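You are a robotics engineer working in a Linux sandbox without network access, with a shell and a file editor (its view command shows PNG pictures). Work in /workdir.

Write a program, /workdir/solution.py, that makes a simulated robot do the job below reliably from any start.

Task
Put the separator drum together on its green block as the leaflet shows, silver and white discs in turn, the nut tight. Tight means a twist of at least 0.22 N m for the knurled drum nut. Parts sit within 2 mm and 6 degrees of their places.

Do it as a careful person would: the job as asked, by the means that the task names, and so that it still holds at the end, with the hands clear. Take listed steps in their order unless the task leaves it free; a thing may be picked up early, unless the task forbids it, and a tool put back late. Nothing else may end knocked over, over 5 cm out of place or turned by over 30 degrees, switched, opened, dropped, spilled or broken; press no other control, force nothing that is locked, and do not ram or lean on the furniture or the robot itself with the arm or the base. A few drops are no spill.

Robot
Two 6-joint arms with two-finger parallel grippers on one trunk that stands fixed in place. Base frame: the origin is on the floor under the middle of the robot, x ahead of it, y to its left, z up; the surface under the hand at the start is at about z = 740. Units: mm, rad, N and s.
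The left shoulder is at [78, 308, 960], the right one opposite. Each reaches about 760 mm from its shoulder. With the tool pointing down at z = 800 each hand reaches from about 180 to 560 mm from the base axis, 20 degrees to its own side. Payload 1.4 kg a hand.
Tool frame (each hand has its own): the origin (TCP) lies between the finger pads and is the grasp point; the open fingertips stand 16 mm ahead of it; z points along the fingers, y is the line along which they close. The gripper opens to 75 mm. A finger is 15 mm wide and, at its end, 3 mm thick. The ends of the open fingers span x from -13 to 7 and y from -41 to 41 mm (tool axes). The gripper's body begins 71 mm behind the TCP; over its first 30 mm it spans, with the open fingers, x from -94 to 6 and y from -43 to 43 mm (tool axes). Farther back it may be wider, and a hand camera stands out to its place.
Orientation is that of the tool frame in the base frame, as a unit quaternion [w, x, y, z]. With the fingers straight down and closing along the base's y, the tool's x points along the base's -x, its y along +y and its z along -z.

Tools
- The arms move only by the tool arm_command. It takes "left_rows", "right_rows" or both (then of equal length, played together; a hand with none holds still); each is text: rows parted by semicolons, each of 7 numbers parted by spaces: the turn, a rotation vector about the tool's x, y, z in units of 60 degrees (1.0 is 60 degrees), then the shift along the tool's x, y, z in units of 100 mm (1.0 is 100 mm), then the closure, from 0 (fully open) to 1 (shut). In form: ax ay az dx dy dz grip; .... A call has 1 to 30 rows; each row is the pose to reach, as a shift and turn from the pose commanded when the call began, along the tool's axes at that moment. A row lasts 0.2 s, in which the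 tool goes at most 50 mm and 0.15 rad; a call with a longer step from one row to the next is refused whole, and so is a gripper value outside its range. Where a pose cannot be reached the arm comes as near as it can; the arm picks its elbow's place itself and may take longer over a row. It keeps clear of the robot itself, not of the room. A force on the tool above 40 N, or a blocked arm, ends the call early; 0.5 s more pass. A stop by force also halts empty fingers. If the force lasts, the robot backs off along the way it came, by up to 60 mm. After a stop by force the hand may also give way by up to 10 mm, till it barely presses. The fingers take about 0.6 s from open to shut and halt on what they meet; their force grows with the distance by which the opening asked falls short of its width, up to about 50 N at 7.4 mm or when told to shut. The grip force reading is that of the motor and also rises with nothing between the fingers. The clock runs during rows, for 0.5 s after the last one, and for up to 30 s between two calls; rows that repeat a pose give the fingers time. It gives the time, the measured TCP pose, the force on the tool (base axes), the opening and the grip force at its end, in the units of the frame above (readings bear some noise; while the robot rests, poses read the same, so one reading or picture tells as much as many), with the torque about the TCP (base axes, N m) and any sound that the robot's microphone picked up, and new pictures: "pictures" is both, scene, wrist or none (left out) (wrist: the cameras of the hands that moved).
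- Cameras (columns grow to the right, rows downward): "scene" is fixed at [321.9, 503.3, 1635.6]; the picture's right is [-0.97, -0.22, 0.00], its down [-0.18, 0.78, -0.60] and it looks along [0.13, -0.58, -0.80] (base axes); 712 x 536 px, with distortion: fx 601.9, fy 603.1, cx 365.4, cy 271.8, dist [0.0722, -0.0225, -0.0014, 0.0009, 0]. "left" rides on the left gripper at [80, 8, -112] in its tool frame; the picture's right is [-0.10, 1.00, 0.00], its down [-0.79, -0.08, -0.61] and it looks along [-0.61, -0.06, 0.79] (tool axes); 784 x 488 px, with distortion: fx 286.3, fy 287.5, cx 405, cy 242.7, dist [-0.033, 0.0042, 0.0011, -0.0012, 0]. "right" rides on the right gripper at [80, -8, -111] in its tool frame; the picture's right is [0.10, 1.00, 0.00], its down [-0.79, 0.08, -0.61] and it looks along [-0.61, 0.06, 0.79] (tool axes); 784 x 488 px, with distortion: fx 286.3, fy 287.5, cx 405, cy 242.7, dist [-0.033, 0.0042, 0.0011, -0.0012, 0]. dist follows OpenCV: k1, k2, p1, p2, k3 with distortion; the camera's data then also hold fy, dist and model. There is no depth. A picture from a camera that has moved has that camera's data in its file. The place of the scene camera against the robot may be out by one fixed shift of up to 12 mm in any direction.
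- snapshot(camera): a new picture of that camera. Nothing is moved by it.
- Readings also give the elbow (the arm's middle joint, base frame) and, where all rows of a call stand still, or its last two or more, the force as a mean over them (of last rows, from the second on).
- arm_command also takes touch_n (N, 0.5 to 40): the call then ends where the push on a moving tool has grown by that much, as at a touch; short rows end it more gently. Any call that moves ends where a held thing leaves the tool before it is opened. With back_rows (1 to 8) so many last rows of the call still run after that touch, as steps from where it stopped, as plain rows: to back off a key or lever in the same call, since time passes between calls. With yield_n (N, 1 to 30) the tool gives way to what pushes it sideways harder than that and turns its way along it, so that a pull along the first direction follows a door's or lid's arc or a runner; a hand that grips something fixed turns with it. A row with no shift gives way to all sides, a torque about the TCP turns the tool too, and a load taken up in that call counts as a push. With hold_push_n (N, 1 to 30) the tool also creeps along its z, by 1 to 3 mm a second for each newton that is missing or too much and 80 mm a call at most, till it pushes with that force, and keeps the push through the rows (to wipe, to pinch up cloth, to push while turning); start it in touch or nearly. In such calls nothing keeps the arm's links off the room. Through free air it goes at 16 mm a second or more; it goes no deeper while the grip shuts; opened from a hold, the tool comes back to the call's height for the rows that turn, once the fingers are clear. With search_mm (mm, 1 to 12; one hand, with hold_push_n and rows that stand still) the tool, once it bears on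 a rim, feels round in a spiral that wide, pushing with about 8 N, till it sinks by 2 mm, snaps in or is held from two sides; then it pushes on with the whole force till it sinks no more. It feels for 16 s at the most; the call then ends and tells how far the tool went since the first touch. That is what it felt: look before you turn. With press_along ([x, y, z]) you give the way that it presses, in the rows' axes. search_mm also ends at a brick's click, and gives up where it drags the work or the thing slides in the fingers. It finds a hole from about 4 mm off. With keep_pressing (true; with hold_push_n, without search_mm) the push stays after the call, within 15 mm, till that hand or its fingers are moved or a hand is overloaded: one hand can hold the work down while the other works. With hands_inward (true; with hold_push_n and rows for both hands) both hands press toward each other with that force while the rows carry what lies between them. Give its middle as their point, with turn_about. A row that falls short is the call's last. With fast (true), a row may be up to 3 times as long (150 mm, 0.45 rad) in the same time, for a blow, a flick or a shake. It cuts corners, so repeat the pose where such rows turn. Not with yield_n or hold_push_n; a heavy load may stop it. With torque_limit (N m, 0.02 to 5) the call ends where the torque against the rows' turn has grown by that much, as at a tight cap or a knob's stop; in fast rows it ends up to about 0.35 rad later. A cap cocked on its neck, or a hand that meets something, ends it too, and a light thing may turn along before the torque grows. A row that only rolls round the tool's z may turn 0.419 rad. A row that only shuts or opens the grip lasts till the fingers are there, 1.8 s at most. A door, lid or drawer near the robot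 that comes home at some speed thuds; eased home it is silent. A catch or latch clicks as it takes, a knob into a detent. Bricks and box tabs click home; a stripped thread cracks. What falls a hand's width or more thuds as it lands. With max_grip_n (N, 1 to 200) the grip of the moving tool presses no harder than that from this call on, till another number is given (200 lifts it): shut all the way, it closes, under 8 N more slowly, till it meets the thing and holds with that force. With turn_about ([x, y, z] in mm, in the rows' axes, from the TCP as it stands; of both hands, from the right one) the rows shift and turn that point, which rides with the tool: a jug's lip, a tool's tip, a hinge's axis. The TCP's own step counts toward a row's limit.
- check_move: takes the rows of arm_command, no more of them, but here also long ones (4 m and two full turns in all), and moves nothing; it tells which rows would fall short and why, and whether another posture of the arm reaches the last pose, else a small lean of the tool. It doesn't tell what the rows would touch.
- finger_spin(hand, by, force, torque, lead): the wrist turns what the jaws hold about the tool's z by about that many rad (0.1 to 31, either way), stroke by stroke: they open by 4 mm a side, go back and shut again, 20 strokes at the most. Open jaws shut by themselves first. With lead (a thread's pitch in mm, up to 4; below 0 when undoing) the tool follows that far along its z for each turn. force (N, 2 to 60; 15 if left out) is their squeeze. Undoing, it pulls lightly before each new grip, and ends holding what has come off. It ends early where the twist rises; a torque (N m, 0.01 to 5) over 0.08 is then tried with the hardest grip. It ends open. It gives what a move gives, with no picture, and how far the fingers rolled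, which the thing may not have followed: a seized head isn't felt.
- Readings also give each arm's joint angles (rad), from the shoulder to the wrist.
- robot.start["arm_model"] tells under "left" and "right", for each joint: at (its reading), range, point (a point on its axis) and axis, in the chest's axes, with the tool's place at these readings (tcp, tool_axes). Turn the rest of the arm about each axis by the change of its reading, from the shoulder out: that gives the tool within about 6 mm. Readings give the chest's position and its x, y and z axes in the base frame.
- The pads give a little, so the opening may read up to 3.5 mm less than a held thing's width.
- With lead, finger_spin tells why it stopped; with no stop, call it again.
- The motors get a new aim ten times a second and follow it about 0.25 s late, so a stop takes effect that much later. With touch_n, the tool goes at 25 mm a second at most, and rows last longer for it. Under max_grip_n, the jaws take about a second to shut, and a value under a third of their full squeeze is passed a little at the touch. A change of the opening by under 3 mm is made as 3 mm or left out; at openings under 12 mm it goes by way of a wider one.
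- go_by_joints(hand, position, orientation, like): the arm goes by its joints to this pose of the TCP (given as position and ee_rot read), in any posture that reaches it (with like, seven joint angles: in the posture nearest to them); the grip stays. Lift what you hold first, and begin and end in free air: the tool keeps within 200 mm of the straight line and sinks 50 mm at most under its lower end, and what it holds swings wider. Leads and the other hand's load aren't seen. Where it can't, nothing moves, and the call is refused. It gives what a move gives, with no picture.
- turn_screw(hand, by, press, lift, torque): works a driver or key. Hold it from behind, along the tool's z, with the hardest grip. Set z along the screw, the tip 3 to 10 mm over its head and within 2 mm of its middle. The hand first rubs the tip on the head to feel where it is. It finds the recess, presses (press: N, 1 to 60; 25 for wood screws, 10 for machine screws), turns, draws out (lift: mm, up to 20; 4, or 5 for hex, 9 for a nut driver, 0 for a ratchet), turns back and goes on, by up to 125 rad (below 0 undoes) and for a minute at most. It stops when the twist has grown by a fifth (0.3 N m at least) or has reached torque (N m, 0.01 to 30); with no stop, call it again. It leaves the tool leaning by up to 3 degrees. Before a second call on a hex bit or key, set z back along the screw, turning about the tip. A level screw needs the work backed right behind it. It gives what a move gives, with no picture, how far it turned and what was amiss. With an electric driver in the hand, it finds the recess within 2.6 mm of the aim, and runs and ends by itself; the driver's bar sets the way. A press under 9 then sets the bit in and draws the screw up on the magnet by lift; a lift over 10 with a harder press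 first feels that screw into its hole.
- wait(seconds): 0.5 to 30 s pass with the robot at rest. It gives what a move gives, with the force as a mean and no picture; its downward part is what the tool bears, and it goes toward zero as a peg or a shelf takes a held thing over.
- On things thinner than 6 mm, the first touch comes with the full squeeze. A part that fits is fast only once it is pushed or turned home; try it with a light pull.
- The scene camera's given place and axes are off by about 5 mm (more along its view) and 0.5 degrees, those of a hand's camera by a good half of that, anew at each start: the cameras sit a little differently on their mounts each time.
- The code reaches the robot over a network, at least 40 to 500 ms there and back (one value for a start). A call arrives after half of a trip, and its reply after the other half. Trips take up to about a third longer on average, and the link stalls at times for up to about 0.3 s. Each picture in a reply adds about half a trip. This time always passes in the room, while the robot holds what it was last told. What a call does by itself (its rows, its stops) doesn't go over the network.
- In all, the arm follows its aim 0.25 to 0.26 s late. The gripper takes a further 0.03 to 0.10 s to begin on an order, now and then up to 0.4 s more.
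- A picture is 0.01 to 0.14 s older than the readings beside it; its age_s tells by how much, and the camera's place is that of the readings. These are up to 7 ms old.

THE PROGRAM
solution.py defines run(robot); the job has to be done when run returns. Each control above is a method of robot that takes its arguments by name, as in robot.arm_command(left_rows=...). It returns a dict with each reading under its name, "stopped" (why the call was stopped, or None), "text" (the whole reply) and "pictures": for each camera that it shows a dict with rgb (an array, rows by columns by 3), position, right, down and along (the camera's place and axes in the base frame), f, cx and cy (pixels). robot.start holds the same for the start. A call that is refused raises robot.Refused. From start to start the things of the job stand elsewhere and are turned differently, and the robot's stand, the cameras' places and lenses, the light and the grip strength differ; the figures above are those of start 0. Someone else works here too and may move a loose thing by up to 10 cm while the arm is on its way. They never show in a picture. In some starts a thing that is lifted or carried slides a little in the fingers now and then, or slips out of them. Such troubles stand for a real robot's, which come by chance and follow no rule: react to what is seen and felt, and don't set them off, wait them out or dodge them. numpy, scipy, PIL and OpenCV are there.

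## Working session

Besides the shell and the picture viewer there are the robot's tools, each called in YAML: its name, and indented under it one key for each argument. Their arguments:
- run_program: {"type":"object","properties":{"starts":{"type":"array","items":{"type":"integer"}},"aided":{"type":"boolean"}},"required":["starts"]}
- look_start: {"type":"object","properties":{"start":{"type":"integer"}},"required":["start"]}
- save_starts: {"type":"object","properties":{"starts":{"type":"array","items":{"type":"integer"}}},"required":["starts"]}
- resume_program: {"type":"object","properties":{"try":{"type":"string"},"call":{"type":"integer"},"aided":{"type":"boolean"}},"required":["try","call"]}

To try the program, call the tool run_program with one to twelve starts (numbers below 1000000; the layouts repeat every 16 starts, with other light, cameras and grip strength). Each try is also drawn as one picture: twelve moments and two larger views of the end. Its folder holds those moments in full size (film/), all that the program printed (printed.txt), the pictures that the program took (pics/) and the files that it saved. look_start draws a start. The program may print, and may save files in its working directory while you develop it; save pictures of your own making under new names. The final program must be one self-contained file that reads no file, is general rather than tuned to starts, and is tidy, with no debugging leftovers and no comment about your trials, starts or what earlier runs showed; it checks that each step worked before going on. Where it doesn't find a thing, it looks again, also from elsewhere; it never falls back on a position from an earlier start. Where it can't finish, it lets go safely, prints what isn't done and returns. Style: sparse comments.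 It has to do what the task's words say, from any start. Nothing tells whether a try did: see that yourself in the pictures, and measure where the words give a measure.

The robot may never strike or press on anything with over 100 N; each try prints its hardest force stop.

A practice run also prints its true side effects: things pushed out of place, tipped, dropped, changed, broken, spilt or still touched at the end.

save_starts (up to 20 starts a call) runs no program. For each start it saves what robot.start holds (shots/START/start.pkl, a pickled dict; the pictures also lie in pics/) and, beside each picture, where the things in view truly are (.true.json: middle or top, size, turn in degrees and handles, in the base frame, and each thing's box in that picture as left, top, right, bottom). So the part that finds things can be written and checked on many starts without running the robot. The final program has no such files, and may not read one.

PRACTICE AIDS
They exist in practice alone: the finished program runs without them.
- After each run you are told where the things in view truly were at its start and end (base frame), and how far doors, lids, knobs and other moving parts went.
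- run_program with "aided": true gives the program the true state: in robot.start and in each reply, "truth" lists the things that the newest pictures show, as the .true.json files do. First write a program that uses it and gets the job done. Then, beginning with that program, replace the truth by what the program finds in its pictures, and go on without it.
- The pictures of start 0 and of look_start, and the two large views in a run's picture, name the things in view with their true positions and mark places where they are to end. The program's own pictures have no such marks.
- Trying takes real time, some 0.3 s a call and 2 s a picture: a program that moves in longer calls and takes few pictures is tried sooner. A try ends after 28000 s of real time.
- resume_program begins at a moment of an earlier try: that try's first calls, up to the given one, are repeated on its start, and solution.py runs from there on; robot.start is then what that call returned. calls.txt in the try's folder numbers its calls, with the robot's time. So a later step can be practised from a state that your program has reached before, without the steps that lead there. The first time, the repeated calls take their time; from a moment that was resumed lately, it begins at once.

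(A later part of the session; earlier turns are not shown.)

```bash
cd /workdir && cat src/d_hand.py
```

```text
# ---------------------------------------------------------------- the arms

STIFFNESS = np.array([80.0, 80.0, 80.0, 5.0, 5.0, 5.0]) * 1000
SAG = np.array([0, -5, -2.5, -0.7, 0, 0]) / 1000
FRICTION = np.array([7, 24.5, 18.5, 16, 12, 12.5]) / 1000
BACKLASH = np.array([3, 2, 0.5, 0.7, 2, 1]) / 1000
DRIFT = np.array([2.5, 2.5, 2.5, 4, 4, 4]) / 1000
MID_POSTURE = np.array([0, 0.7, 1.2, 0.9, 1.57, 0])
FULLY_OPEN = 75.0
TIP = np.array([0.0, 0.0, 15.5])


class Arm:
    """Knows where the tool truly is and drives it there against friction and backlash.

    The belief holds its joints' offsets, their slopes, their slow drift and the shift of its base.
    """

    def __init__(self, robot, side, belief):
        self.robot, self.side, self.belief = robot, side, belief
        self.chain = Chain(robot.start, side)
        self.errors, self.shift, self.play = np.zeros((3, 6)), np.zeros(3), np.zeros(6)
        belief.enrol(self, np.r_[0.008, 0.015, 0.015, 0.045, 0.025, 0.035, np.full(6, 0.006), DRIFT, 12, 4, 4])
        self.q = self.chain.at.copy()
        self.aim, self.way = self.q.copy(), np.zeros(6)
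        self.closure, self.held = 0.0, None
        self.read(robot.start)
        self.lens = self.mount(robot.start)

    def offsets(self, q):
        return self.errors[0] + self.errors[1] * (q - MID_POSTURE) + self.errors[2]

    def correct(self, change):
        self.errors += change[:18].reshape(3, 6)
        self.shift += change[18:]
        self.joints = self.q + self.offsets(self.q) + self.play
        pose, self.J = self.chain.forward(self.joints)
        self.pose = pose + self.shift

    def jacobian(self, point):
        J, twists = np.zeros((6, len(self.belief.P))), about(self.J, point - self.pose.p)
        J[:, self.index] = np.hstack([twists, twists * (self.q - MID_POSTURE), twists, np.eye(6, 3)])
        return J

    def told_pose(self, reply):
        w, x, y, z = reply[self.side + "_ee_rot"]
        return Pose(Rotation.from_quat([x, y, z, w]).as_matrix(), reply[self.side + "_position"])

    def read(self, reply):
        q = np.array(reply[self.side + "_joint angles"])[JOINTS]
        pose, J = self.chain.forward(q)
        q += np.linalg.pinv(J[:3]) @ (reply[self.side + "_position"] - pose.p)
        play = np.clip(self.play - (q - self.q), -BACKLASH, BACKLASH)
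        keep = np.exp(-np.abs(q - self.q).max() / 0.4)
        self.belief.loosen(self.index[12:18], np.hypot(DRIFT * np.sqrt(1 - keep ** 2), 0.25 * (play - self.play)), keep)
        self.errors[2] *= keep
        self.q, self.play, self.reply = q, play, reply
        self.opening = reply[self.side + "_opening"]
        self.correct(np.zeros(21))

    def mount(self, reply):
        """Finds how the camera sits on the hand from the outlines of the fingers."""
        view = View(reply["pictures"][self.side])
        told = self.told_pose(reply).inverse() @ view.camera
        points, tangents = (np.vstack(column) for column in zip(*finger_edges(self.opening)))
        prior, off = np.diag([1 / 2.5 ** 2] * 3 + [1 / 0.004 ** 2] * 3), np.zeros(6)
        for reach in (14, 12, 10, 8, 6, 5, 4, 3, 3, 2, 2, 1.5, 1.5):
            view.camera = told.nudged(off)
            uv, normals = view.trace(points, tangents)
            offset, strength = view.edge_near(uv, normals, reach)
            push = -np.einsum("ni,nij->nj", normals, view.gradient(points))
            J = np.c_[push, np.cross(points - view.camera.p, push)]
            weight = strength / (1 + (offset / (reach / 3)) ** 2)
            off = np.linalg.solve(J.T @ (J * weight[:, None]) + prior, J.T @ (weight * (offset + J @ off)))
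        if np.mean((np.abs(offset) < 1) & (strength > 0.2)) < 0.55:
            return Node(self.belief, self, told, [3, 3, 3, 0.005, 0.005, 0.005])
        return Node(self.belief, self, told.nudged(off), [0.6, 0.4, 0.6, 0.003, 0.003, 0.003])

    def hulls(self):
        return [self.pose.out(hull) for hull in hand_hulls(self.opening)]

    def view(self, picture):
        view = View(picture)
        view.camera = self.lens.pose
        view.blank(self.hulls(), 3)
        return view

    def heading(self, point):
        return bearing(point - self.chain.points[0])

    def solve(self, goal, margin=0.05, seed=None):
        """The true joint angles for a pose, or None where it is out of reach."""
        if seed is None:
            seed = MID_POSTURE + [np.radians(self.heading(goal.p)) * self.chain.axes[0, 2], 0, 0, 0, 0, 0]
        joints = self.chain.inverse(goal + -self.shift, seed)
        return joints if joints is not None and self.chain.room(joints - self.offsets(joints)) > margin else None

    def solve_leaning(self, goal, seed):
        """Leans the fingers outward as far as it takes to reach the goal's place."""
        across = turn(self.heading(goal.p)) @ [0, -1, 0]
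        for lean in np.radians(np.arange(0, 45, 1.5)):
            joints = self.solve(Pose(rot(across * lean) @ goal.R, goal.p), 0.04, seed)
            if joints is not None:
                return joints
        raise Trouble(f"the {self.side} hand cannot reach {np.round(goal.p)}")

    def lead(self, way, joints=None):
        """How far the aim must lead the joints for them to go that way and to bear the load."""
        pose, J = self.chain.forward(self.joints if joints is None else joints)
        lead = SAG + way * FRICTION
        lead[1] *= (norm((pose.p - self.chain.points[0])[:2]) - 58) / 392
        if self.held:
            lever = pose.R @ self.held.local.out(UP * self.held.shape.height / 3)
            lead += about(J, lever)[2] * self.held.kind.weight / STIFFNESS
        return lead

    def send(self, aims, **options):
        poses = [self.chain.forward(self.aim)[0]]
        steps = []
        for last, aim in zip([self.aim, *aims], aims):
            gap = np.abs(self.chain.forward(aim)[0].minus(poses[-1]))
            count = int(max(norm(gap[:3]) / 44, norm(gap[3:]) / 0.14)) + 1
            steps += [last + (aim - last) * (i + 1) / count for i in range(count)]
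            poses += [self.chain.forward(step)[0] for step in steps[-count:]]
        for first in range(0, len(steps), 30):
            rows = [poses[first].inverse() @ pose for pose in poses[first + 1:first + 31]]
            text = ";".join(" ".join(f"{x:.6f}" for x in (*rotvec(row.R) * 3 / np.pi, *row.p / 100, self.closure)) for row in rows)
            self.call(self.robot.arm_command, **{self.side + "_rows": text}, **options)
            self.aim = steps[first + len(rows) - 1]
            if self.reply["stopped"] or "out of reach" in self.reply["text"]:
                why = self.reply["stopped"]
                self.regain()
                raise Trouble(why) if why else Shortfall(f"the {self.side} hand fell short")

    def call(self, control, **arguments):
        try:
            self.read(control(**arguments))
        except self.robot.Refused as refusal:
            raise Trouble(f"the robot refused: {refusal}") from refusal

    def regain(self):
        """A call that ends early leaves the aim unknown, so it is set anew where the arm stands."""
        self.aim, self.way = self.q.copy(), np.zeros(6)
        position, orientation, like = (self.reply[self.side + key] for key in ("_position", "_ee_rot", "_joint angles"))
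        self.call(self.robot.go_by_joints, hand=self.side, position=position, orientation=orientation, like=like)

    def aims_along(self, poses):
        """The aims that take the joints through the poses."""
        aims, joints, turning = [], self.joints, self.joints.copy()
        for pose in poses:
            joints = self.solve_leaning(pose, joints)
            moved = np.where(np.abs(joints - turning) > 0.0006, joints - turning, 0)
            self.way, turning = np.where(moved != 0, np.sign(moved), self.way), turning + moved
            aims.append(joints - self.offsets(joints - self.errors[0]) + self.way * BACKLASH + self.lead(self.way, joints))
        return aims

    def move(self, *goals, speed=30.0):
        """Takes the fingertips through the goals in straight lines, at up to speed mm a row."""
        tip = upright(TIP)
        poses, start = [], self.pose @ tip
        for goal in goals:
            gap = (goal @ tip).minus(start)
            length = max(norm(gap[:3]), 280 * norm(gap[3:]))
            if length < 0.5 and goal is not goals[-1]:
                continue
            count = int(1.5 * length / speed) + 2
            shares = (1 - np.cos(np.pi * np.arange(1, count + 1) / count)) / 2
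            poses += [start.nudged(gap * share) @ tip.inverse() for share in (*shares, 1, 1)]
            start = goal @ tip
        self.send(self.aims_along(poses))

    def turns_to(self, local, target):
        """The turns of the shoulder and the wrist's two bends that bring a point of the hand to the target."""
        point = self.pose.out(local)
        levers = about(self.J, point - self.pose.p)[:3, [1, 3, 4]]
        return np.linalg.solve(levers, target - point), norm(levers.T)

    def miss(self, local, target):
        """By how much the point would pass the target if the shoulder alone were lowered."""
        turns, levers = self.turns_to(local, target)
        return norm((turns * levers)[1:])

    def trim(self, local, target, within):
        """Slow steps stick and jump, so the wrist is tapped into line with short pulses."""
        extra, last = np.zeros(2), np.zeros(2)
        for _ in range(10):
            turns, levers = (values[1:] for values in self.turns_to(local, target))
            wanted = np.sign(turns) * (np.abs(turns) * levers > 0.7 * within)
            if norm(turns * levers) < within:
                break
            extra = np.where(turns * last <= 0, 0, extra + 0.35 * (np.abs(turns) > 0.65 * np.abs(last)))
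            pulse, last, self.way = np.zeros(6), turns * np.abs(wanted), np.zeros(6)
            pulse[3:5] = wanted * (1.35 + extra + np.minimum(np.abs(turns) / [0.006, 0.004], 2.5))
            self.send([self.q + self.lead(pulse), self.q + self.lead(0)])

    def dip(self, local, height, slack):
        """Lowers a point of the hand to the height by the shoulder alone; tells whether it came within the slack."""
        lever = -about(self.J, self.pose.R @ local)[2, 1]
        shoulder = np.array([0, 1, 0, 0, 0, 0])
        aim = self.q + self.lead(shoulder) - shoulder * max(0, 2 - slack) / lever
        self.way, most = 1.0 * shoulder, np.inf
        for _ in range(4):
            left = self.pose.out(local)[2] - height
            if left > slack:
                aims = [aim + share * shoulder * min(left, most) / lever for share in (0.25, 0.5, 0.75, 1, 1)]
                self.send(aims)
                aim, most = aims[-1], 3.0
        return self.pose.out(local)[2] - height <= slack

    def shake(self, size, beats=8):
        """Rocks the wrist about its aim, which frees a part that sticks."""
        aim, a = self.aim, np.arange(beats) * np.pi / 2
        swings = size * np.linspace(1, 0.4, beats)[:, None] * np.c_[np.zeros((beats, 3)), np.cos(a), 1.5 * np.sin(a), np.cos(a)]
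        self.send([*(aim + swings), aim])

    def torque(self):
        return abs(self.reply[self.side + "_moment"][2])

    def relax(self):
        """Takes back the aim's lead, so that the hand does not spring when it lets go."""
        self.way = np.zeros(6)
        self.send([self.q + self.lead(0)] * 2)

    def set_opening(self, width, force=200, onward=()):
        """Sets the fingers and goes briskly through any poses onward; opening under load may cut the call short."""
        self.closure, aims = 1 - min(width, FULLY_OPEN) / FULLY_OPEN, self.aims_along(onward) or [self.aim] * 2
        try:
            self.send([self.aim, *aims], max_grip_n=force)
        except Shortfall:
            self.send(aims)
```

```bash
cd /workdir && sed -n 1,330p src/e_job.py
```

```text
# ---------------------------------------------------------------- handling

# low: the fingertips' height on the part; aside: their distance from its axis; gape: the opening on the way there
Grip = namedtuple("Grip", "low aside width gape squeeze pitches")
PITCHES = (20, 15, 25, 30, 35, 40, 45)
GRIPS = {BOTTOM: Grip(38, 0, 12.4, 55, 200, PITCHES[3:]), RING: Grip(2.3, 27.5, 4, 16, 20, PITCHES[2:]),
         HOLDER: Grip(24, 0, 18, 55, 25, PITCHES), DISC: Grip(-6, 0, 48, 70, 25, PITCHES),
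         CONE: Grip(-6, 0, 48, 70, 25, PITCHES), COVER: Grip(14, 0, 59, 75, 40, PITCHES),
         NUT: Grip(3.5, 0, 34, 56, 30, PITCHES)}
CLEAR = 868.0
BENT = 0.9  # with a straighter elbow the arm no longer follows fine moves
CORNER = TIP + [6.5, 0, 0]
STATIONS = [("right", 400, -270, 20), ("left", 400, 230, 20), ("right", 420, -80, 20), ("left", 420, 60, 20),
            ("right", 480, -170, 25), ("right", 340, -400, 15), ("left", 340, 380, 15), ("right", 480, -370, 25),
            ("left", 480, 330, 25), ("right", 300, -170, 5), ("left", 300, 130, 5)]


def hand_at(point, heading, pitch, local=TIP):
    """The hand's pose with a point of its own, the middle between its fingertips, at the point."""
    R = tool_axes(heading, pitch)
    return Pose(R, point - R @ local)


def grasp_pose(kind, pose, heading, pitch, rise=0.0):
    """The hand's pose on a part at the pose, or by rise over it; a disc off its peg is taken with the fingers' corners."""
    grip, lean = GRIPS[kind], rot(np.cross(UP, pose.R[:, 2]))
    if grip.low < 0 and pose.p[2] < BOARD + 7:
        return Pose(lean, pose.p) @ hand_at(turn(heading) @ [-2.5, 0, rise - 0.5], heading, pitch, CORNER)
    return Pose(lean, pose.p) @ hand_at(turn(heading) @ [0, -grip.aside, grip.low + rise], heading, pitch)


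def carrying(arm, point, heading):
    """The hand's pose that holds its part upright with its base at the point."""
    axis = arm.held.local.R[:, 2]
    side = unit(np.array([0, 1, 0]) - axis * axis[1])
    R = turn(heading) @ np.array([np.cross(side, axis), side, axis])
    return Pose(R, point - R @ arm.held.local.p)


def raised(arm):
    """The hand's pose, lifted till it and its part pass over everything."""
    return arm.pose + UP * headroom(arm, arm.pose)


def headroom(arm, pose):
    lowest = pose.out(TIP)[2] - 3
    return max(0, CLEAR - (min(lowest, (pose @ arm.held.local).p[2]) if arm.held else lowest))


def hand_points(opening):
    camera = np.array([(x, y, z) for x in (64, 96) for y in (-24, 0, 24) for z in (-96, -128)], float)
    body = np.array([(x, y, -71) for x in (6, -44, -94) for y in (-46, -15, 15, 46)], float)
    return np.vstack([*hand_hulls(opening)[:-1], camera, body])


def cheapest(options, effort):
    """Of options (cost, ...), the one for which cost and effort add up to least, or None."""
    best, least = None, np.inf
    for cost, *option in sorted(options, key=lambda option: option[0]):
        if cost < least and (cost := cost + effort(*option)) < least:
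            best, least = option, cost
    return best


class Hands:
    """Looks for parts, takes them and brings them onto a base."""

    def __init__(self, robot):
        self.world = World()
        self.arms = {side: Arm(robot, side, self.world.belief) for side in ("right", "left")}

    def other(self, arm):
        return self.arms["left" if arm.side == "right" else "right"]

    def look(self, arm, *focus):
        arm.send([arm.aim], pictures="wrist")
        self.other(arm).read(arm.reply)
        self.check_grips()
        held = [each.held for each in self.arms.values() if each.held]
        for thing in self.world.things:
            if not thing.fitted:
                thing.loosen([0.15, 0.05, 0.15, 0.003, 0.008, 0.003] if thing in held else [0.1, 0.1, 0, 0, 0, 0.001])
        self.world.belief.loosen(arm.index[12:18], np.full(6, 0.0005))
        view = arm.view(arm.reply["pictures"][arm.side])
        view.blank(self.other(arm).hulls(), 5)
        self.world.observe(view, arm.lens, [*held, *focus])
        self.check_grips()
        return view

    def check_grips(self):
        for arm in self.arms.values():
            part, grip = arm.held, arm.held and GRIPS[arm.held.kind]
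            if part and arm.opening < max(0.4 * grip.width, 0 if part.seen else grip.width - 5):
                arm.held = None
                self.world.forget(part)
                arm.set_opening(grip.gape)
                raise Trouble(f"the {part.name} is not in the fingers")

    def confirm(self, arm, *things):
        """Looks at things, and gives up their place if neither they nor what they stand on or bear is there."""
        root = things[0].root
        self.look(arm, root, *things)
        if not any(each.seen for each in [root, *self.world.riders(root)]):
            self.world.doubt(root.kind)
            raise Trouble(f"the {root.name} is not where it was")

    def viewpoints(self, thing):
        """Poses from which to look for a thing: round its last place first, then all over the table."""
        if thing.pose.p.any():
            for back, pitch in ((70, 20), (20, 10), (130, 25)):
                for arm in sorted(self.arms.values(), key=lambda arm: norm(thing.pose.p - arm.chain.points[0])):
                    heading = arm.heading(thing.pose.p)
                    yield arm, hand_at(np.r_[thing.pose.p[:2], 880] - turn(heading) @ [back, 0, 0], heading, pitch)
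        for side, x, y, pitch in STATIONS:
            place = np.array([x, y, 905.0])
            yield self.arms[side], hand_at(place, 0.5 * self.arms[side].heading(place), pitch)

    def find(self, kind):
        """Makes sure that all things of a kind are found."""
        for again in (False, True):
            for arm, pose in self.viewpoints((self.world.missing(kind) or self.world.parts[kind])[0]):
                if not self.world.missing(kind):
                    return
                if arm.held or arm.solve(pose) is None or norm((pose.p - arm.chain.points[0])[:2]) < 235:
                    continue
                with suppress(Shortfall):
                    self.travel(arm, pose, FULLY_OPEN)
                    view = self.look(arm)
                    for each in filter(self.world.missing, KINDS):
                        self.world.discover(view, arm.lens, each, again or self.world.missing(each)[0].pose.p.any())
        if self.world.missing(kind):
            self.world.doubt(*KINDS[1:])
            raise Trouble(f"a {kind.name} is nowhere to be seen")

    def park(self, arm):
        place = np.array([310, 390 if arm.side == "left" else -390, 930.0])
        if norm(arm.pose.out(TIP) - place) > 30:
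            arm.move(raised(arm), hand_at(place, arm.heading(place), 10), speed=40)

    def travel(self, arm, goal, opening=None, beside=False):
        """Goes up, across and down to the goal; the other hand makes way unless it is to stay beside."""
        other, way = self.other(arm), goal.p - arm.pose.p
        nearest = arm.pose.p + way * np.clip((other.pose.p - arm.pose.p) @ way / (way @ way + 1), 0, 1)
        if not beside and norm(other.pose.p - nearest) < 260:
            self.park(other)
        over = goal + UP * headroom(arm, goal)
        if opening and abs(opening - arm.opening) > 3:
            arm.move(raised(arm), speed=25)
            arm.set_opening(opening)
        arm.move(raised(arm), over, goal, speed=25 if arm.held else 40)

    def effort(self, arm, pose, opening, own=None):
        """What a pose costs in reach and nearness to things other than own and what that bears."""
        postures = [arm.solve(pose + UP * rise, 0.08) for rise in (0, headroom(arm, pose))]
        if any(joints is None for joints in postures):
            return np.inf
        stretch = sum(max(0, BENT - joints[2]) for joints in postures)
        points, gap = pose.out(hand_points(opening)), 10.0
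        for thing in self.world.things:
            if thing.root is not own and thing is not arm.held:
                local = thing.pose.into(points)
                radius = np.where((thing.kind is BOTTOM) & (local[:, 2] > 30), 7, thing.shape.radius)
                gap = min(gap, np.maximum(norm(local[:, :2]) - radius, local[:, 2] - thing.shape.height).min())
        return 4 * (10 - gap) + 50 * stretch + norm(pose.p - arm.chain.points[0]) / 20

    def watch(self, arm, place, nearest, beside=False):
        """Brings the hand's camera almost level with a place, if there is room."""
        facing = arm.heading(place)
        post = cheapest([(back / 5 + abs(swing) + rise, hand_at(place + turn(facing + swing) @ [-back, 0, rise], facing + swing, 48))
                         for back in nearest + np.array([0, 20, 45, 75]) for swing in (0, 15, -15) for rise in (3, 18)],
                        lambda pose: self.effort(arm, pose, FULLY_OPEN))
        if post:
            self.travel(arm, post[0], FULLY_OPEN, beside)
        return post is not None

    def plan(self, things, onward):
        """One of the things, and the arm, heading and pitch to take it with; onward prices what follows."""
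        def effort(thing, arm, heading, pitch):
            pose = grasp_pose(thing.kind, thing.pose, heading, pitch)
            cost = self.effort(arm, pose, grip.gape, thing.root)
            return cost + onward(arm, heading, pitch) if cost < np.inf else cost

        grip = GRIPS[things[0].kind]
        best = cheapest([(3 * rank + abs(swing) / 6, thing, arm, arm.heading(thing.pose.p) + swing, pitch)
                         for thing in things for arm in self.arms.values() for rank, pitch in enumerate(grip.pitches)
                         for swing in (0, 15, -15, 30, -30, 50, -50, 70, -70)], effort)
        if not best:
            self.world.doubt(things[0].kind)
            raise Trouble(f"the {things[0].name} is out of reach")
        return best

    def approach(self, arm, thing, heading, pitch):
        grip = GRIPS[thing.kind]
        self.travel(arm, grasp_pose(thing.kind, thing.pose, heading, pitch, max(thing.shape.height - grip.low + 14, 38)), grip.gape)
        self.confirm(arm, thing)
        arm.move(grasp_pose(thing.kind, thing.pose, heading, pitch, 12), speed=12)
        self.confirm(arm, thing)

    def take(self, arm, thing, heading, pitch):
        grip, goal = GRIPS[thing.kind], grasp_pose(thing.kind, thing.pose, heading, pitch)
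        arm.move(goal, speed=6)
        arm.dip(TIP, goal.out(TIP)[2], 1.0 if thing.kind is RING else 2.5)
        arm.set_opening(0, grip.squeeze)
        thing.home, arm.held = thing.home if thing.fitted else (thing.pose.p, heading), thing
        thing.hand_to(arm)
        thing.local.p[1] = grip.aside
        thing.loosen([1, 1, 1, 0.03, 0.05, 0.03])
        self.check_grips()
        arm.move(arm.pose + UP * 30, speed=8)
        self.look(arm)

    def line_up(self, arm, base, pose_at, local, target, within, gap):
        """Hovers so that the shoulder alone would bring a point of the hand to the target; all three are functions."""
        placed = False
        for _ in range(5):
            miss = arm.miss(local(), target())
            if not placed or miss > 3.5 or not -3 < arm.pose.out(local())[2] - target()[2] - gap < 6:
                arc = about(arm.J, target() - arm.pose.p)[:3, 1]
                arm.move(pose_at(target() + arc / arc[2] * gap), speed=10)
                placed, miss = True, arm.miss(local(), target())
            elif miss < 1.3 * within:
                break
            if miss < 3.5:
                arm.trim(local(), target(), within)
            self.confirm(arm, base)

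    def descend(self, arm, base, heading, mouth, spot, within, depth=0.0):
        """Lines a point on the held part's axis up with a spot of the base; tells whether it sank by depth past that."""
        part = arm.held
        self.line_up(arm, base, lambda point: carrying(arm, point - UP * mouth, heading),
                     lambda: part.local.out(UP * mouth), lambda: base.pose.out(spot), within, max(depth, 5))
        level = base.pose.out(spot)[2] - depth
        if not arm.dip(part.local.out(UP * mouth), level - 1, 2.5) and depth:
            arm.shake(0.04)
        return part.pose.out(UP * mouth)[2] < level + 1.5

    def enter(self, arm, base, heading, mouth, post, within, depth, twists=(0,)):
        """Puts the held part's mouth over a post of the base, trying round about where it bears on the rim."""
        tries = [(0, 0, twist) for twist in twists] + [(1.5, angle, 0) for angle in (180, 0, 120, 300, 60, 240)]
        for aside, angle, twist in tries:
            spot = turn(heading + angle - base.pose.yaw) @ [aside, 0, post]
            if self.descend(arm, base, heading + twist, mouth, spot, within, depth):
                return
            arm.held.loosen([0.7, 0.3, 0.7, 0.01, 0.03, 0.01])
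            base.loosen([0.5, 0.5, 0.05, 0.005 * base.fitted, 0.005 * base.fitted, 0])
        raise Trouble(f"the {arm.held.name} does not go on")

    def lower(self, arm, base, heading, height):
        """Lets the held part down the base's axis to the height, shaking it where it sticks."""
        part, shaken = arm.held, 0
        while (left := base.pose.into(part.pose.p)[2] - height) > 2 and shaken < 3:
            step = min(left, 20)
            arm.move(carrying(arm, base.pose.out(UP * (height + left - step)), heading), speed=8)
            if base.pose.into(part.pose.p)[2] - height > max(2, left - 0.5 * step):
                arm.shake(0.04)
                shaken += 1

    def let_go(self, arm):
        arm.relax()
        arm.set_opening(1.3 * GRIPS[arm.held.kind].width + 4)
        part, arm.held = arm.held, None
        return part

    def put_back(self, arm):
        part, (place, heading) = arm.held, arm.held.home
        self.travel(arm, carrying(arm, place + UP * 25, heading))
        self.look(arm)
        arm.move(carrying(arm, place, heading), speed=6)
        arm.dip(part.local.p, place[2], 1.0)
        self.let_go(arm).hand_to(None)
        part.loosen([1.5, 1.5, 1.5, 0.03, 0.03, 0.01])
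        arm.move(raised(arm), speed=15)


# ---------------------------------------------------------------- the job

RIM, SOCKET, SPINDLE, TUBE, OVERHEAD = 24.0, 16.4, 88.7, 67.3, 112.0
SEATS = {BOTTOM: SOCKET, RING: 14.1, HOLDER: 17.0, DISC: 20.0, CONE: 48.0, COVER: 17.9, NUT: 76.0}
# a part's height mouth has to pass the drum's height post, aimed to within, and go on by depth; it is let go over its seat by drop
Fit = namedtuple("Fit", "mouth post within depth drop")
FITS = {HOLDER: Fit(0, SPINDLE, 0.45, 5, 0), DISC: Fit(10, TUBE, 0.8, 5, 6), CONE: Fit(10, TUBE, 0.8, 5, 6),
        COVER: Fit(25, 69, 0.8, 12, 1)}
COLOURS = ["silver", "white", "silver", "white", "silver", "white", "silver"]
DISC_STEP, THREAD, TIGHT = 4.0, 1.75, 0.4


def foot_scores(view, bottom):
    """For each degree of the foot's turn against the bottom's frame, how well its corners fit the picture."""
    scores = []
    for yaw in range(90):
        pose = (bottom.seen.pose if bottom.seen else bottom.pose) @ upright([0, 0, 0], yaw)
        points, tangents, _ = view.outline(FOOT, pose, [(bottom.shape, pose)])
        offset, strength = view.edge_near(*view.trace(pose.out(points), tangents @ pose.R.T), 2)
        match, post = strength * np.exp(-(offset / 1.2) ** 2), np.abs(tangents[:, 2]) > 0.5
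        scores.append(match[post].sum() / 15 + 0.5 * match[~post].sum() / max(len(match), 1))
    return gaussian_filter1d(scores, 1.5, mode="wrap")


class Job(Hands):
    def __init__(self, robot):
        super().__init__(robot)
        self.block, self.bottom, self.ring, self.cover, self.nut = (
            self.world.parts[kind][0] for kind in (BLOCK, BOTTOM, RING, COVER, NUT))
        self.foot_known, self.unseated, self.done = False, None, []

    def steps(self):
        discs = [(f"{colour} disc {i + 1}", self.fit_part, DISC, i) for i, colour in enumerate(COLOURS)]
        return [("drum bottom", self.fit_bottom), ("sealing ring", self.fit_ring), ("disc holder", self.fit_part, HOLDER),
                *discs, ("red cone", self.fit_part, CONE), ("drum cover", self.fit_part, COVER),
                ("drum nut", self.start_nut), ("tightening", self.tighten_nut)]

    def assemble(self):
        with suppress(Trouble):
            for kind in KINDS:
                self.find(kind)
        for name, step, *details in self.steps():
            if name not in self.done:
                self.persist(step, details)
                self.done.append(name)

    def persist(self, step, details):
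        """Each step takes up its work from wherever a trouble has left it."""
        for tries_left in reversed(range(8)):
            try:
                self.check_grips()
                self.find(BLOCK)
                return step(*details)
            except Trouble as trouble:
```

```bash
cd /workdir && sed -n 330,640p src/e_job.py; cat src/f_run.py
```

```text
            except Trouble as trouble:
                print(f"{trouble}{'; trying again' if tries_left else ''}")
                if not tries_left:
                    raise

    def finish(self):
        for arm in self.arms.values():
            for _ in range(3):
                with suppress(Trouble):
                    if arm.held:
                        self.put_back(arm)
                    self.park(arm)
                    break

    def stance(self, arm, pose_for, opening):
        """The best heading at the drum for the hand's pose, a function of it, and its cost."""
        straight = arm.heading(self.block.pose.p)
        return min((self.effort(arm, pose_for(straight + swing), opening, self.block) + abs(swing) / 6, straight + swing)
                   for swing in (0, 20, -20))

    def fetch(self, kind, seat, choose=None, onward=None):
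        """The arm that holds a part of the kind; one is taken if none does."""
        for arm in self.arms.values():
            if arm.held and arm.held.kind is kind:
                return arm

        @cache
        def at_drum(arm, pitch):
            return self.stance(arm, lambda heading: grasp_pose(kind, upright(seat), heading, pitch), GRIPS[kind].gape)[0]

        self.find(kind)
        if self.unseated and self.unseated.fitted:
            choose = lambda: [self.unseated]
        choose = choose or (lambda: self.world.parts[kind])
        thing, arm, heading, pitch = self.plan(choose(), onward or (lambda arm, _, pitch: at_drum(arm, pitch)))
        self.approach(arm, thing, heading, pitch)
        if thing not in choose():
            raise Trouble(f"this {thing.name} has the other colour")
        self.unseated = None
        self.take(arm, thing, heading, pitch)
        return arm

    def bring(self, arm, base, seat, hover):
        """Carries the held part over the base; returns the heading in which it is to go on."""
        cost, heading = self.stance(arm, lambda heading: carrying(arm, base.pose.out(UP * seat), heading), arm.opening)
        if cost == np.inf:
            self.put_back(arm)
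            raise Trouble("the drum is out of reach with this grip")
        self.travel(arm, carrying(arm, base.pose.out(UP * hover), heading))
        self.confirm(arm, base)
        return heading

    def assume(self, part, base, seat):
        self.unseated, part.found = part, True
        part.reset(base, upright(UP * seat, part.pose.yaw - base.pose.yaw), [0.7, 0.7, 2, 0.02, 0.02, 0.001])
        self.bottom.loosen([0.4, 0.4, 0.05, 0.002, 0.002, 0])

    def release(self, arm, base, seat):
        self.assume(self.let_go(arm), base, seat)
        arm.move(raised(arm), speed=15)

    def check_seat(self, arm, part, seat, play, slack=1.9):
        """Looks from above and, in doubt, from the side."""
        for again in (False, True):
            if again:
                part.loosen([1.5, 1.5, 3, 0.05, 0.05, 0])
                self.watch(arm, part.pose.p + UP * (part.shape.height / 2 + 35), 60)
            self.confirm(arm, part)
            if part.seen and abs(part.local.p[2] - seat) < slack and norm(part.local.p[:2]) < 2 + play and part.local.tilt < 2 * slack:
                part.pin(upright(UP * seat, part.local.yaw), [play, play, 0.3 if slack < 2 else slack, 0.005, 0.005, 1])
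                self.unseated = None
                return
        if self.unseated and (not part.seen or part.local.p[2] < seat - slack):
            self.world.forget(part)
        raise Trouble(f"the {part.name} is not seated")

    def landed(self, kind, base, seat, play, slack=1.9):
        """Whether a part that was lost over the drum lies in its place after all."""
        for part in self.world.missing(kind):
            if part.home and norm((part.pose.p - base.pose.p)[:2]) < 60:
                arm, pose = min(self.viewpoints(base), key=lambda post: self.effort(*post, FULLY_OPEN) == np.inf)
                self.travel(arm, pose, FULLY_OPEN)
                self.assume(part, base, seat)
                with suppress(Trouble):
                    self.check_seat(arm, part, seat, play, slack)
                    return True
        return False

    # -- the bottom

    def read_foot(self, arm, heading):
        """The square foot shows only from the side, so the other hand watches while the bottom is turned."""
        watcher, bottom, place = self.other(arm), self.bottom, self.block.pose.p + UP * 85
        away = 1 if arm.side == "right" else -1
        arm.move(carrying(arm, place, heading))
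        if not self.watch(watcher, place, 105, beside=True):
            raise Trouble("the foot cannot be seen")
        scores = np.zeros(90)
        for count, swing in enumerate((0, 15, 30, 22, 7, -8, -16)):
            if swing:
                arm.move(carrying(arm, place, heading + away * swing))
            scores += foot_scores(self.look(watcher), bottom)
            rivals = np.abs(wrap(np.arange(90) - scores.argmax(), 90)) > 8
            if count >= 3 and scores.max() > scores[rivals].max() + 0.45:
                break
        bottom.local = bottom.local @ upright([0, 0, 0], scores.argmax())
        self.foot_known = True
        self.park(watcher)

    def fit_bottom(self):
        block, bottom = self.block, self.bottom
        self.foot_known &= bottom.found
        if self.landed(BOTTOM, block, SOCKET, 0.8):
            return

        def squared(arm, heading, pose_for):
            """The heading, nearest to straight, that turns the foot square to the socket, and its cost."""
            straight = arm.heading(block.pose.p)
            swing = wrap(heading + block.pose.yaw - bottom.pose.yaw - straight, 90)
            return min((self.effort(arm, pose_for(straight + s), 12, block) + abs(s) / 6, straight + s)
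                       for s in (swing, swing - 90 * np.sign(swing)))

        def onward(arm, heading, pitch):
            def pose_for(heading):
                return grasp_pose(BOTTOM, upright(block.pose.out(UP * SOCKET)), heading, pitch)
            if self.foot_known:
                return squared(arm, heading, pose_for)[0]
            costs = [self.effort(arm, pose_for(arm.heading(block.pose.p) + swing), 12, block) for swing in (0, 45, -45)]
            return costs[0] + 10 * np.isinf(costs).sum()

        arm = self.fetch(BOTTOM, block.pose.out(UP * SOCKET), onward=onward)
        heading = self.bring(arm, block, SOCKET, 85)
        if not self.foot_known:
            self.read_foot(arm, heading)
        cost, heading = squared(arm, bearing(arm.pose.R[:, 1]) - 90, lambda h: carrying(arm, block.pose.out(UP * SOCKET), h))
        if cost == np.inf:
            self.put_back(arm)
            raise Trouble("the foot cannot be turned square with this grip")
        arm.move(carrying(arm, block.pose.out(UP * 50), heading))
        self.confirm(arm, block)
        self.foot_known = False
        self.enter(arm, block, heading, 0, RIM, 0.45, 4, (0, 4, -4))
        self.lower(arm, block, heading, SOCKET - 1)
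        self.release(arm, block, SOCKET)
        self.check_seat(arm, bottom, SOCKET, 0.8)

    # -- the ring

    def fit_ring(self):
        """The ring is held by its wall and let go a little off the middle, to be nudged home from that side."""
        ring, bottom = self.ring, self.bottom
        self.landed(RING, bottom, SEATS[RING], 3, 3)
        if not ring.fitted:
            arm = self.fetch(RING, bottom.pose.out(UP * SEATS[RING]))
            heading = self.bring(arm, bottom, SEATS[RING], OVERHEAD)
            aside = turn(heading) @ [0, -1.5, 0] @ bottom.pose.R
            arm.move(carrying(arm, bottom.pose.out(aside + UP * 36), heading), speed=12)
            self.look(arm, bottom)
            height = 18 + max(0, ring.pose.p[2] - arm.pose.out(CORNER)[2])
            self.descend(arm, bottom, heading, 0, aside + UP * height, 0.5)
            self.release(arm, bottom, SEATS[RING])
            self.unseated = None
        self.centre_ring()

    def centre_ring(self):
        for tries_left in reversed(range(5)):
            if self.ring_seated():
                return
            if tries_left:
                self.nudge_ring()
        raise Trouble("the sealing ring is not seated")

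    def ring_seated(self):
        """A ring that is off its middle rides on the boss, which lifts it and the cover."""
        ring, bottom = self.ring, self.bottom
        parts = [part for part in (ring, self.cover) if part.fitted]
        for part in parts:
            part.reset(bottom, upright(UP * (SEATS[part.kind] + 1)), [1.5, 1.5, 1.5, 0.03, 0.03, 0.001])
        bottom.loosen([0.7, 0.7, 0.1, 0.003, 0.003, 0])
        sightings = 0
        for arm in sorted(self.arms.values(), key=lambda arm: norm(arm.pose.p - bottom.pose.p)):
            if not self.cover.fitted and sightings:
                break
            if self.watch(arm, bottom.pose.out(UP * (36 if self.cover.fitted else 60)), 60):
                self.confirm(arm, *parts)
                sightings += bool(parts[-1].seen)
        top = parts[-1].local
        if not sightings or top.p[2] > SEATS[parts[-1].kind] + 0.9 or top.tilt > 1.7 or norm(ring.local.p[:2]) > 2:
            return False
        for part in parts:
            part.pin(upright(UP * SEATS[part.kind]), [0.5, 0.5, 0.3, 0.005, 0.005, 1])
        return True

    def nudge_ring(self):
        """Straddles the drum off centre and closes, so that one finger pushes the ring's proud side in."""
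        bottom = self.bottom
        proud = unit(sum(part.pose.p - bottom.pose.p for part in (self.ring, self.cover) if part.fitted) * [1, 1, 0])

        def target(heading):
            side = turn(heading) @ [0, 1, 0]
            return bottom.pose.out(UP * 15.3) - 3.5 * side * np.sign(side @ proud) - turn(heading) @ [3, 0, 0]

        options = [(abs(swing) / 4 + pitch + abs(wrap(heading + 90 - bearing(proud), 180)), arm, heading, pitch)
                   for arm in self.arms.values() for pitch in (30, 35, 40, 45) for swing in range(-50, 51, 5)
                   for heading in [arm.heading(bottom.pose.p) + swing] if pitch > 30 or not self.nut.fitted]
        best = cheapest(options, lambda arm, heading, pitch: self.effort(
            arm, hand_at(target(heading), heading, pitch, CORNER), FULLY_OPEN, self.block))
        if not best:
            raise Trouble("the sealing ring is out of reach")
        arm, heading, pitch = best
        self.travel(arm, hand_at(target(heading) + UP * 70, heading, pitch, CORNER), FULLY_OPEN)
        self.confirm(arm, bottom)
        self.line_up(arm, bottom, lambda point: hand_at(point, heading, pitch, CORNER), lambda: CORNER, lambda: target(heading), 0.8, 7)
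        arm.dip(CORNER, target(heading)[2], 0.6)
        arm.set_opening(64)
        arm.set_opening(FULLY_OPEN)
        arm.move(raised(arm), speed=15)

    # -- the stack

    def discs(self, index):
        """The loose discs of the colour that comes at this place in the stack."""
        loose = [disc for disc in self.world.parts[DISC] if not disc.fitted]
        loose.sort(key=lambda disc: np.median(disc.pips or [0]))
        whites = COLOURS[index:].count("white")
        return loose[:whites] if COLOURS[index] == "white" else loose[whites:]

    def fit_part(self, kind, index=0):
        bottom, seat, fit = self.bottom, SEATS[kind] + DISC_STEP * index, FITS[kind]
        if self.landed(kind, bottom, seat, 0.5):
            return
        arm = self.fetch(kind, bottom.pose.out(UP * seat), (lambda: self.discs(index)) if kind is DISC else None)
        part, heading = arm.held, self.bring(arm, bottom, seat, OVERHEAD)
        if fit.post < SPINDLE:
            self.lower(arm, bottom, heading, fit.post - fit.mouth + fit.depth + 9)
            self.look(arm, bottom)
        self.enter(arm, bottom, heading, fit.mouth, fit.post, fit.within, fit.depth)
        self.lower(arm, bottom, heading, seat + fit.drop)
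        self.release(arm, bottom, seat)
        self.check_seat(arm, part, seat, 0.5)

    # -- the nut

    def start_nut(self):
        """The nut is let go just over the spindle, so that it finds the thread without jarring the drum."""
        nut, bottom = self.nut, self.bottom
        if self.landed(NUT, bottom, SPINDLE - 2, 1, 4):
            return
        arm = self.fetch(NUT, bottom.pose.out(UP * SEATS[NUT]))
        heading = self.bring(arm, bottom, SEATS[NUT], OVERHEAD)
        self.descend(arm, bottom, heading, 0, UP * (SPINDLE + 2), 0.35)
        self.release(arm, bottom, SPINDLE - 2)
        self.cover.loosen([2, 2, 2, 0.05, 0.05, 0])
        self.check_seat(arm, nut, SPINDLE - 2, 1, 4)

    def tighten_nut(self):
        nut = self.nut
        self.centre_ring()

        def on_nut(heading):
            return grasp_pose(NUT, upright(self.bottom.pose.out(UP * nut.local.p[2])), heading, pitch, 0.5)

        options = [(pitch - swing, arm, pitch, swing) for arm in self.arms.values() for pitch in PITCHES[:1] + PITCHES[2:]
                   for swing in (45, 35, 25, 15)]
        best = cheapest(options, lambda arm, pitch, swing: max(self.effort(
            arm, grasp_pose(NUT, nut.pose, arm.heading(nut.pose.p) + s, pitch), 48, self.block) for s in (swing, -swing)))
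        if not best:
            raise Trouble("the nut is out of reach")
        arm, pitch, swing = best
        straight = arm.heading(nut.pose.p)
        self.travel(arm, on_nut(straight) + UP * 25, 48)
        self.confirm(arm, nut)
        arm.move(on_nut(straight), speed=8)
        arm.move(on_nut(straight + swing), speed=45)
        rows = int(swing / 3.7) + 1
        turning = straight + swing * np.r_[1 - (2 * np.arange(rows) + 1) / rows, -1]
        torques = []
        for stroke in range(int(9 * 180 / swing)):
            nut.local.p[2] -= THREAD * swing / 180
            arm.set_opening(0, 20, map(on_nut, turning))
            torques.append(arm.torque())
            stiff = torques[-1] > np.median(torques) + 0.1
            arm.set_opening(46, 200, map(on_nut, 2 * straight - turning))
            if stroke % 4 == 3 or stiff:
                nut.loosen([0.2, 0.2, 0.5, 0, 0, 0])
                self.confirm(arm, nut)
            if nut.local.p[2] < SEATS[NUT] + (2 if stiff else -0.5):
                break
        friction, twists = min(np.median(torques), 0.2), [0.0] * 4
        for _ in range(2):
            arm.move(on_nut(heading := straight + swing), speed=45)
            arm.set_opening(0)
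            while sorted(twists)[-4] < TIGHT and heading > straight - swing:
                heading -= 2.5 if twists[-1] > 0.15 else 5
                arm.move(on_nut(heading), speed=5)
                twists.append(arm.torque() - friction)
            arm.relax()
            arm.set_opening(46)
            if sorted(twists)[-4] >= TIGHT:
                break
        arm.move(raised(arm), speed=15)
        self.check_seat(arm, nut, SEATS[NUT], 0.5)
        if sorted(twists)[-4] < 0.7 * TIGHT:
            raise Trouble("the nut is not tight")


def run(robot):
    job = Job(robot)
    try:
        job.assemble()
        print("The drum is together and its nut is tight.")
    except Trouble:
        print("Not done:", ", ".join(name for name, *_ in job.steps() if name not in job.done))
    job.finish()
```

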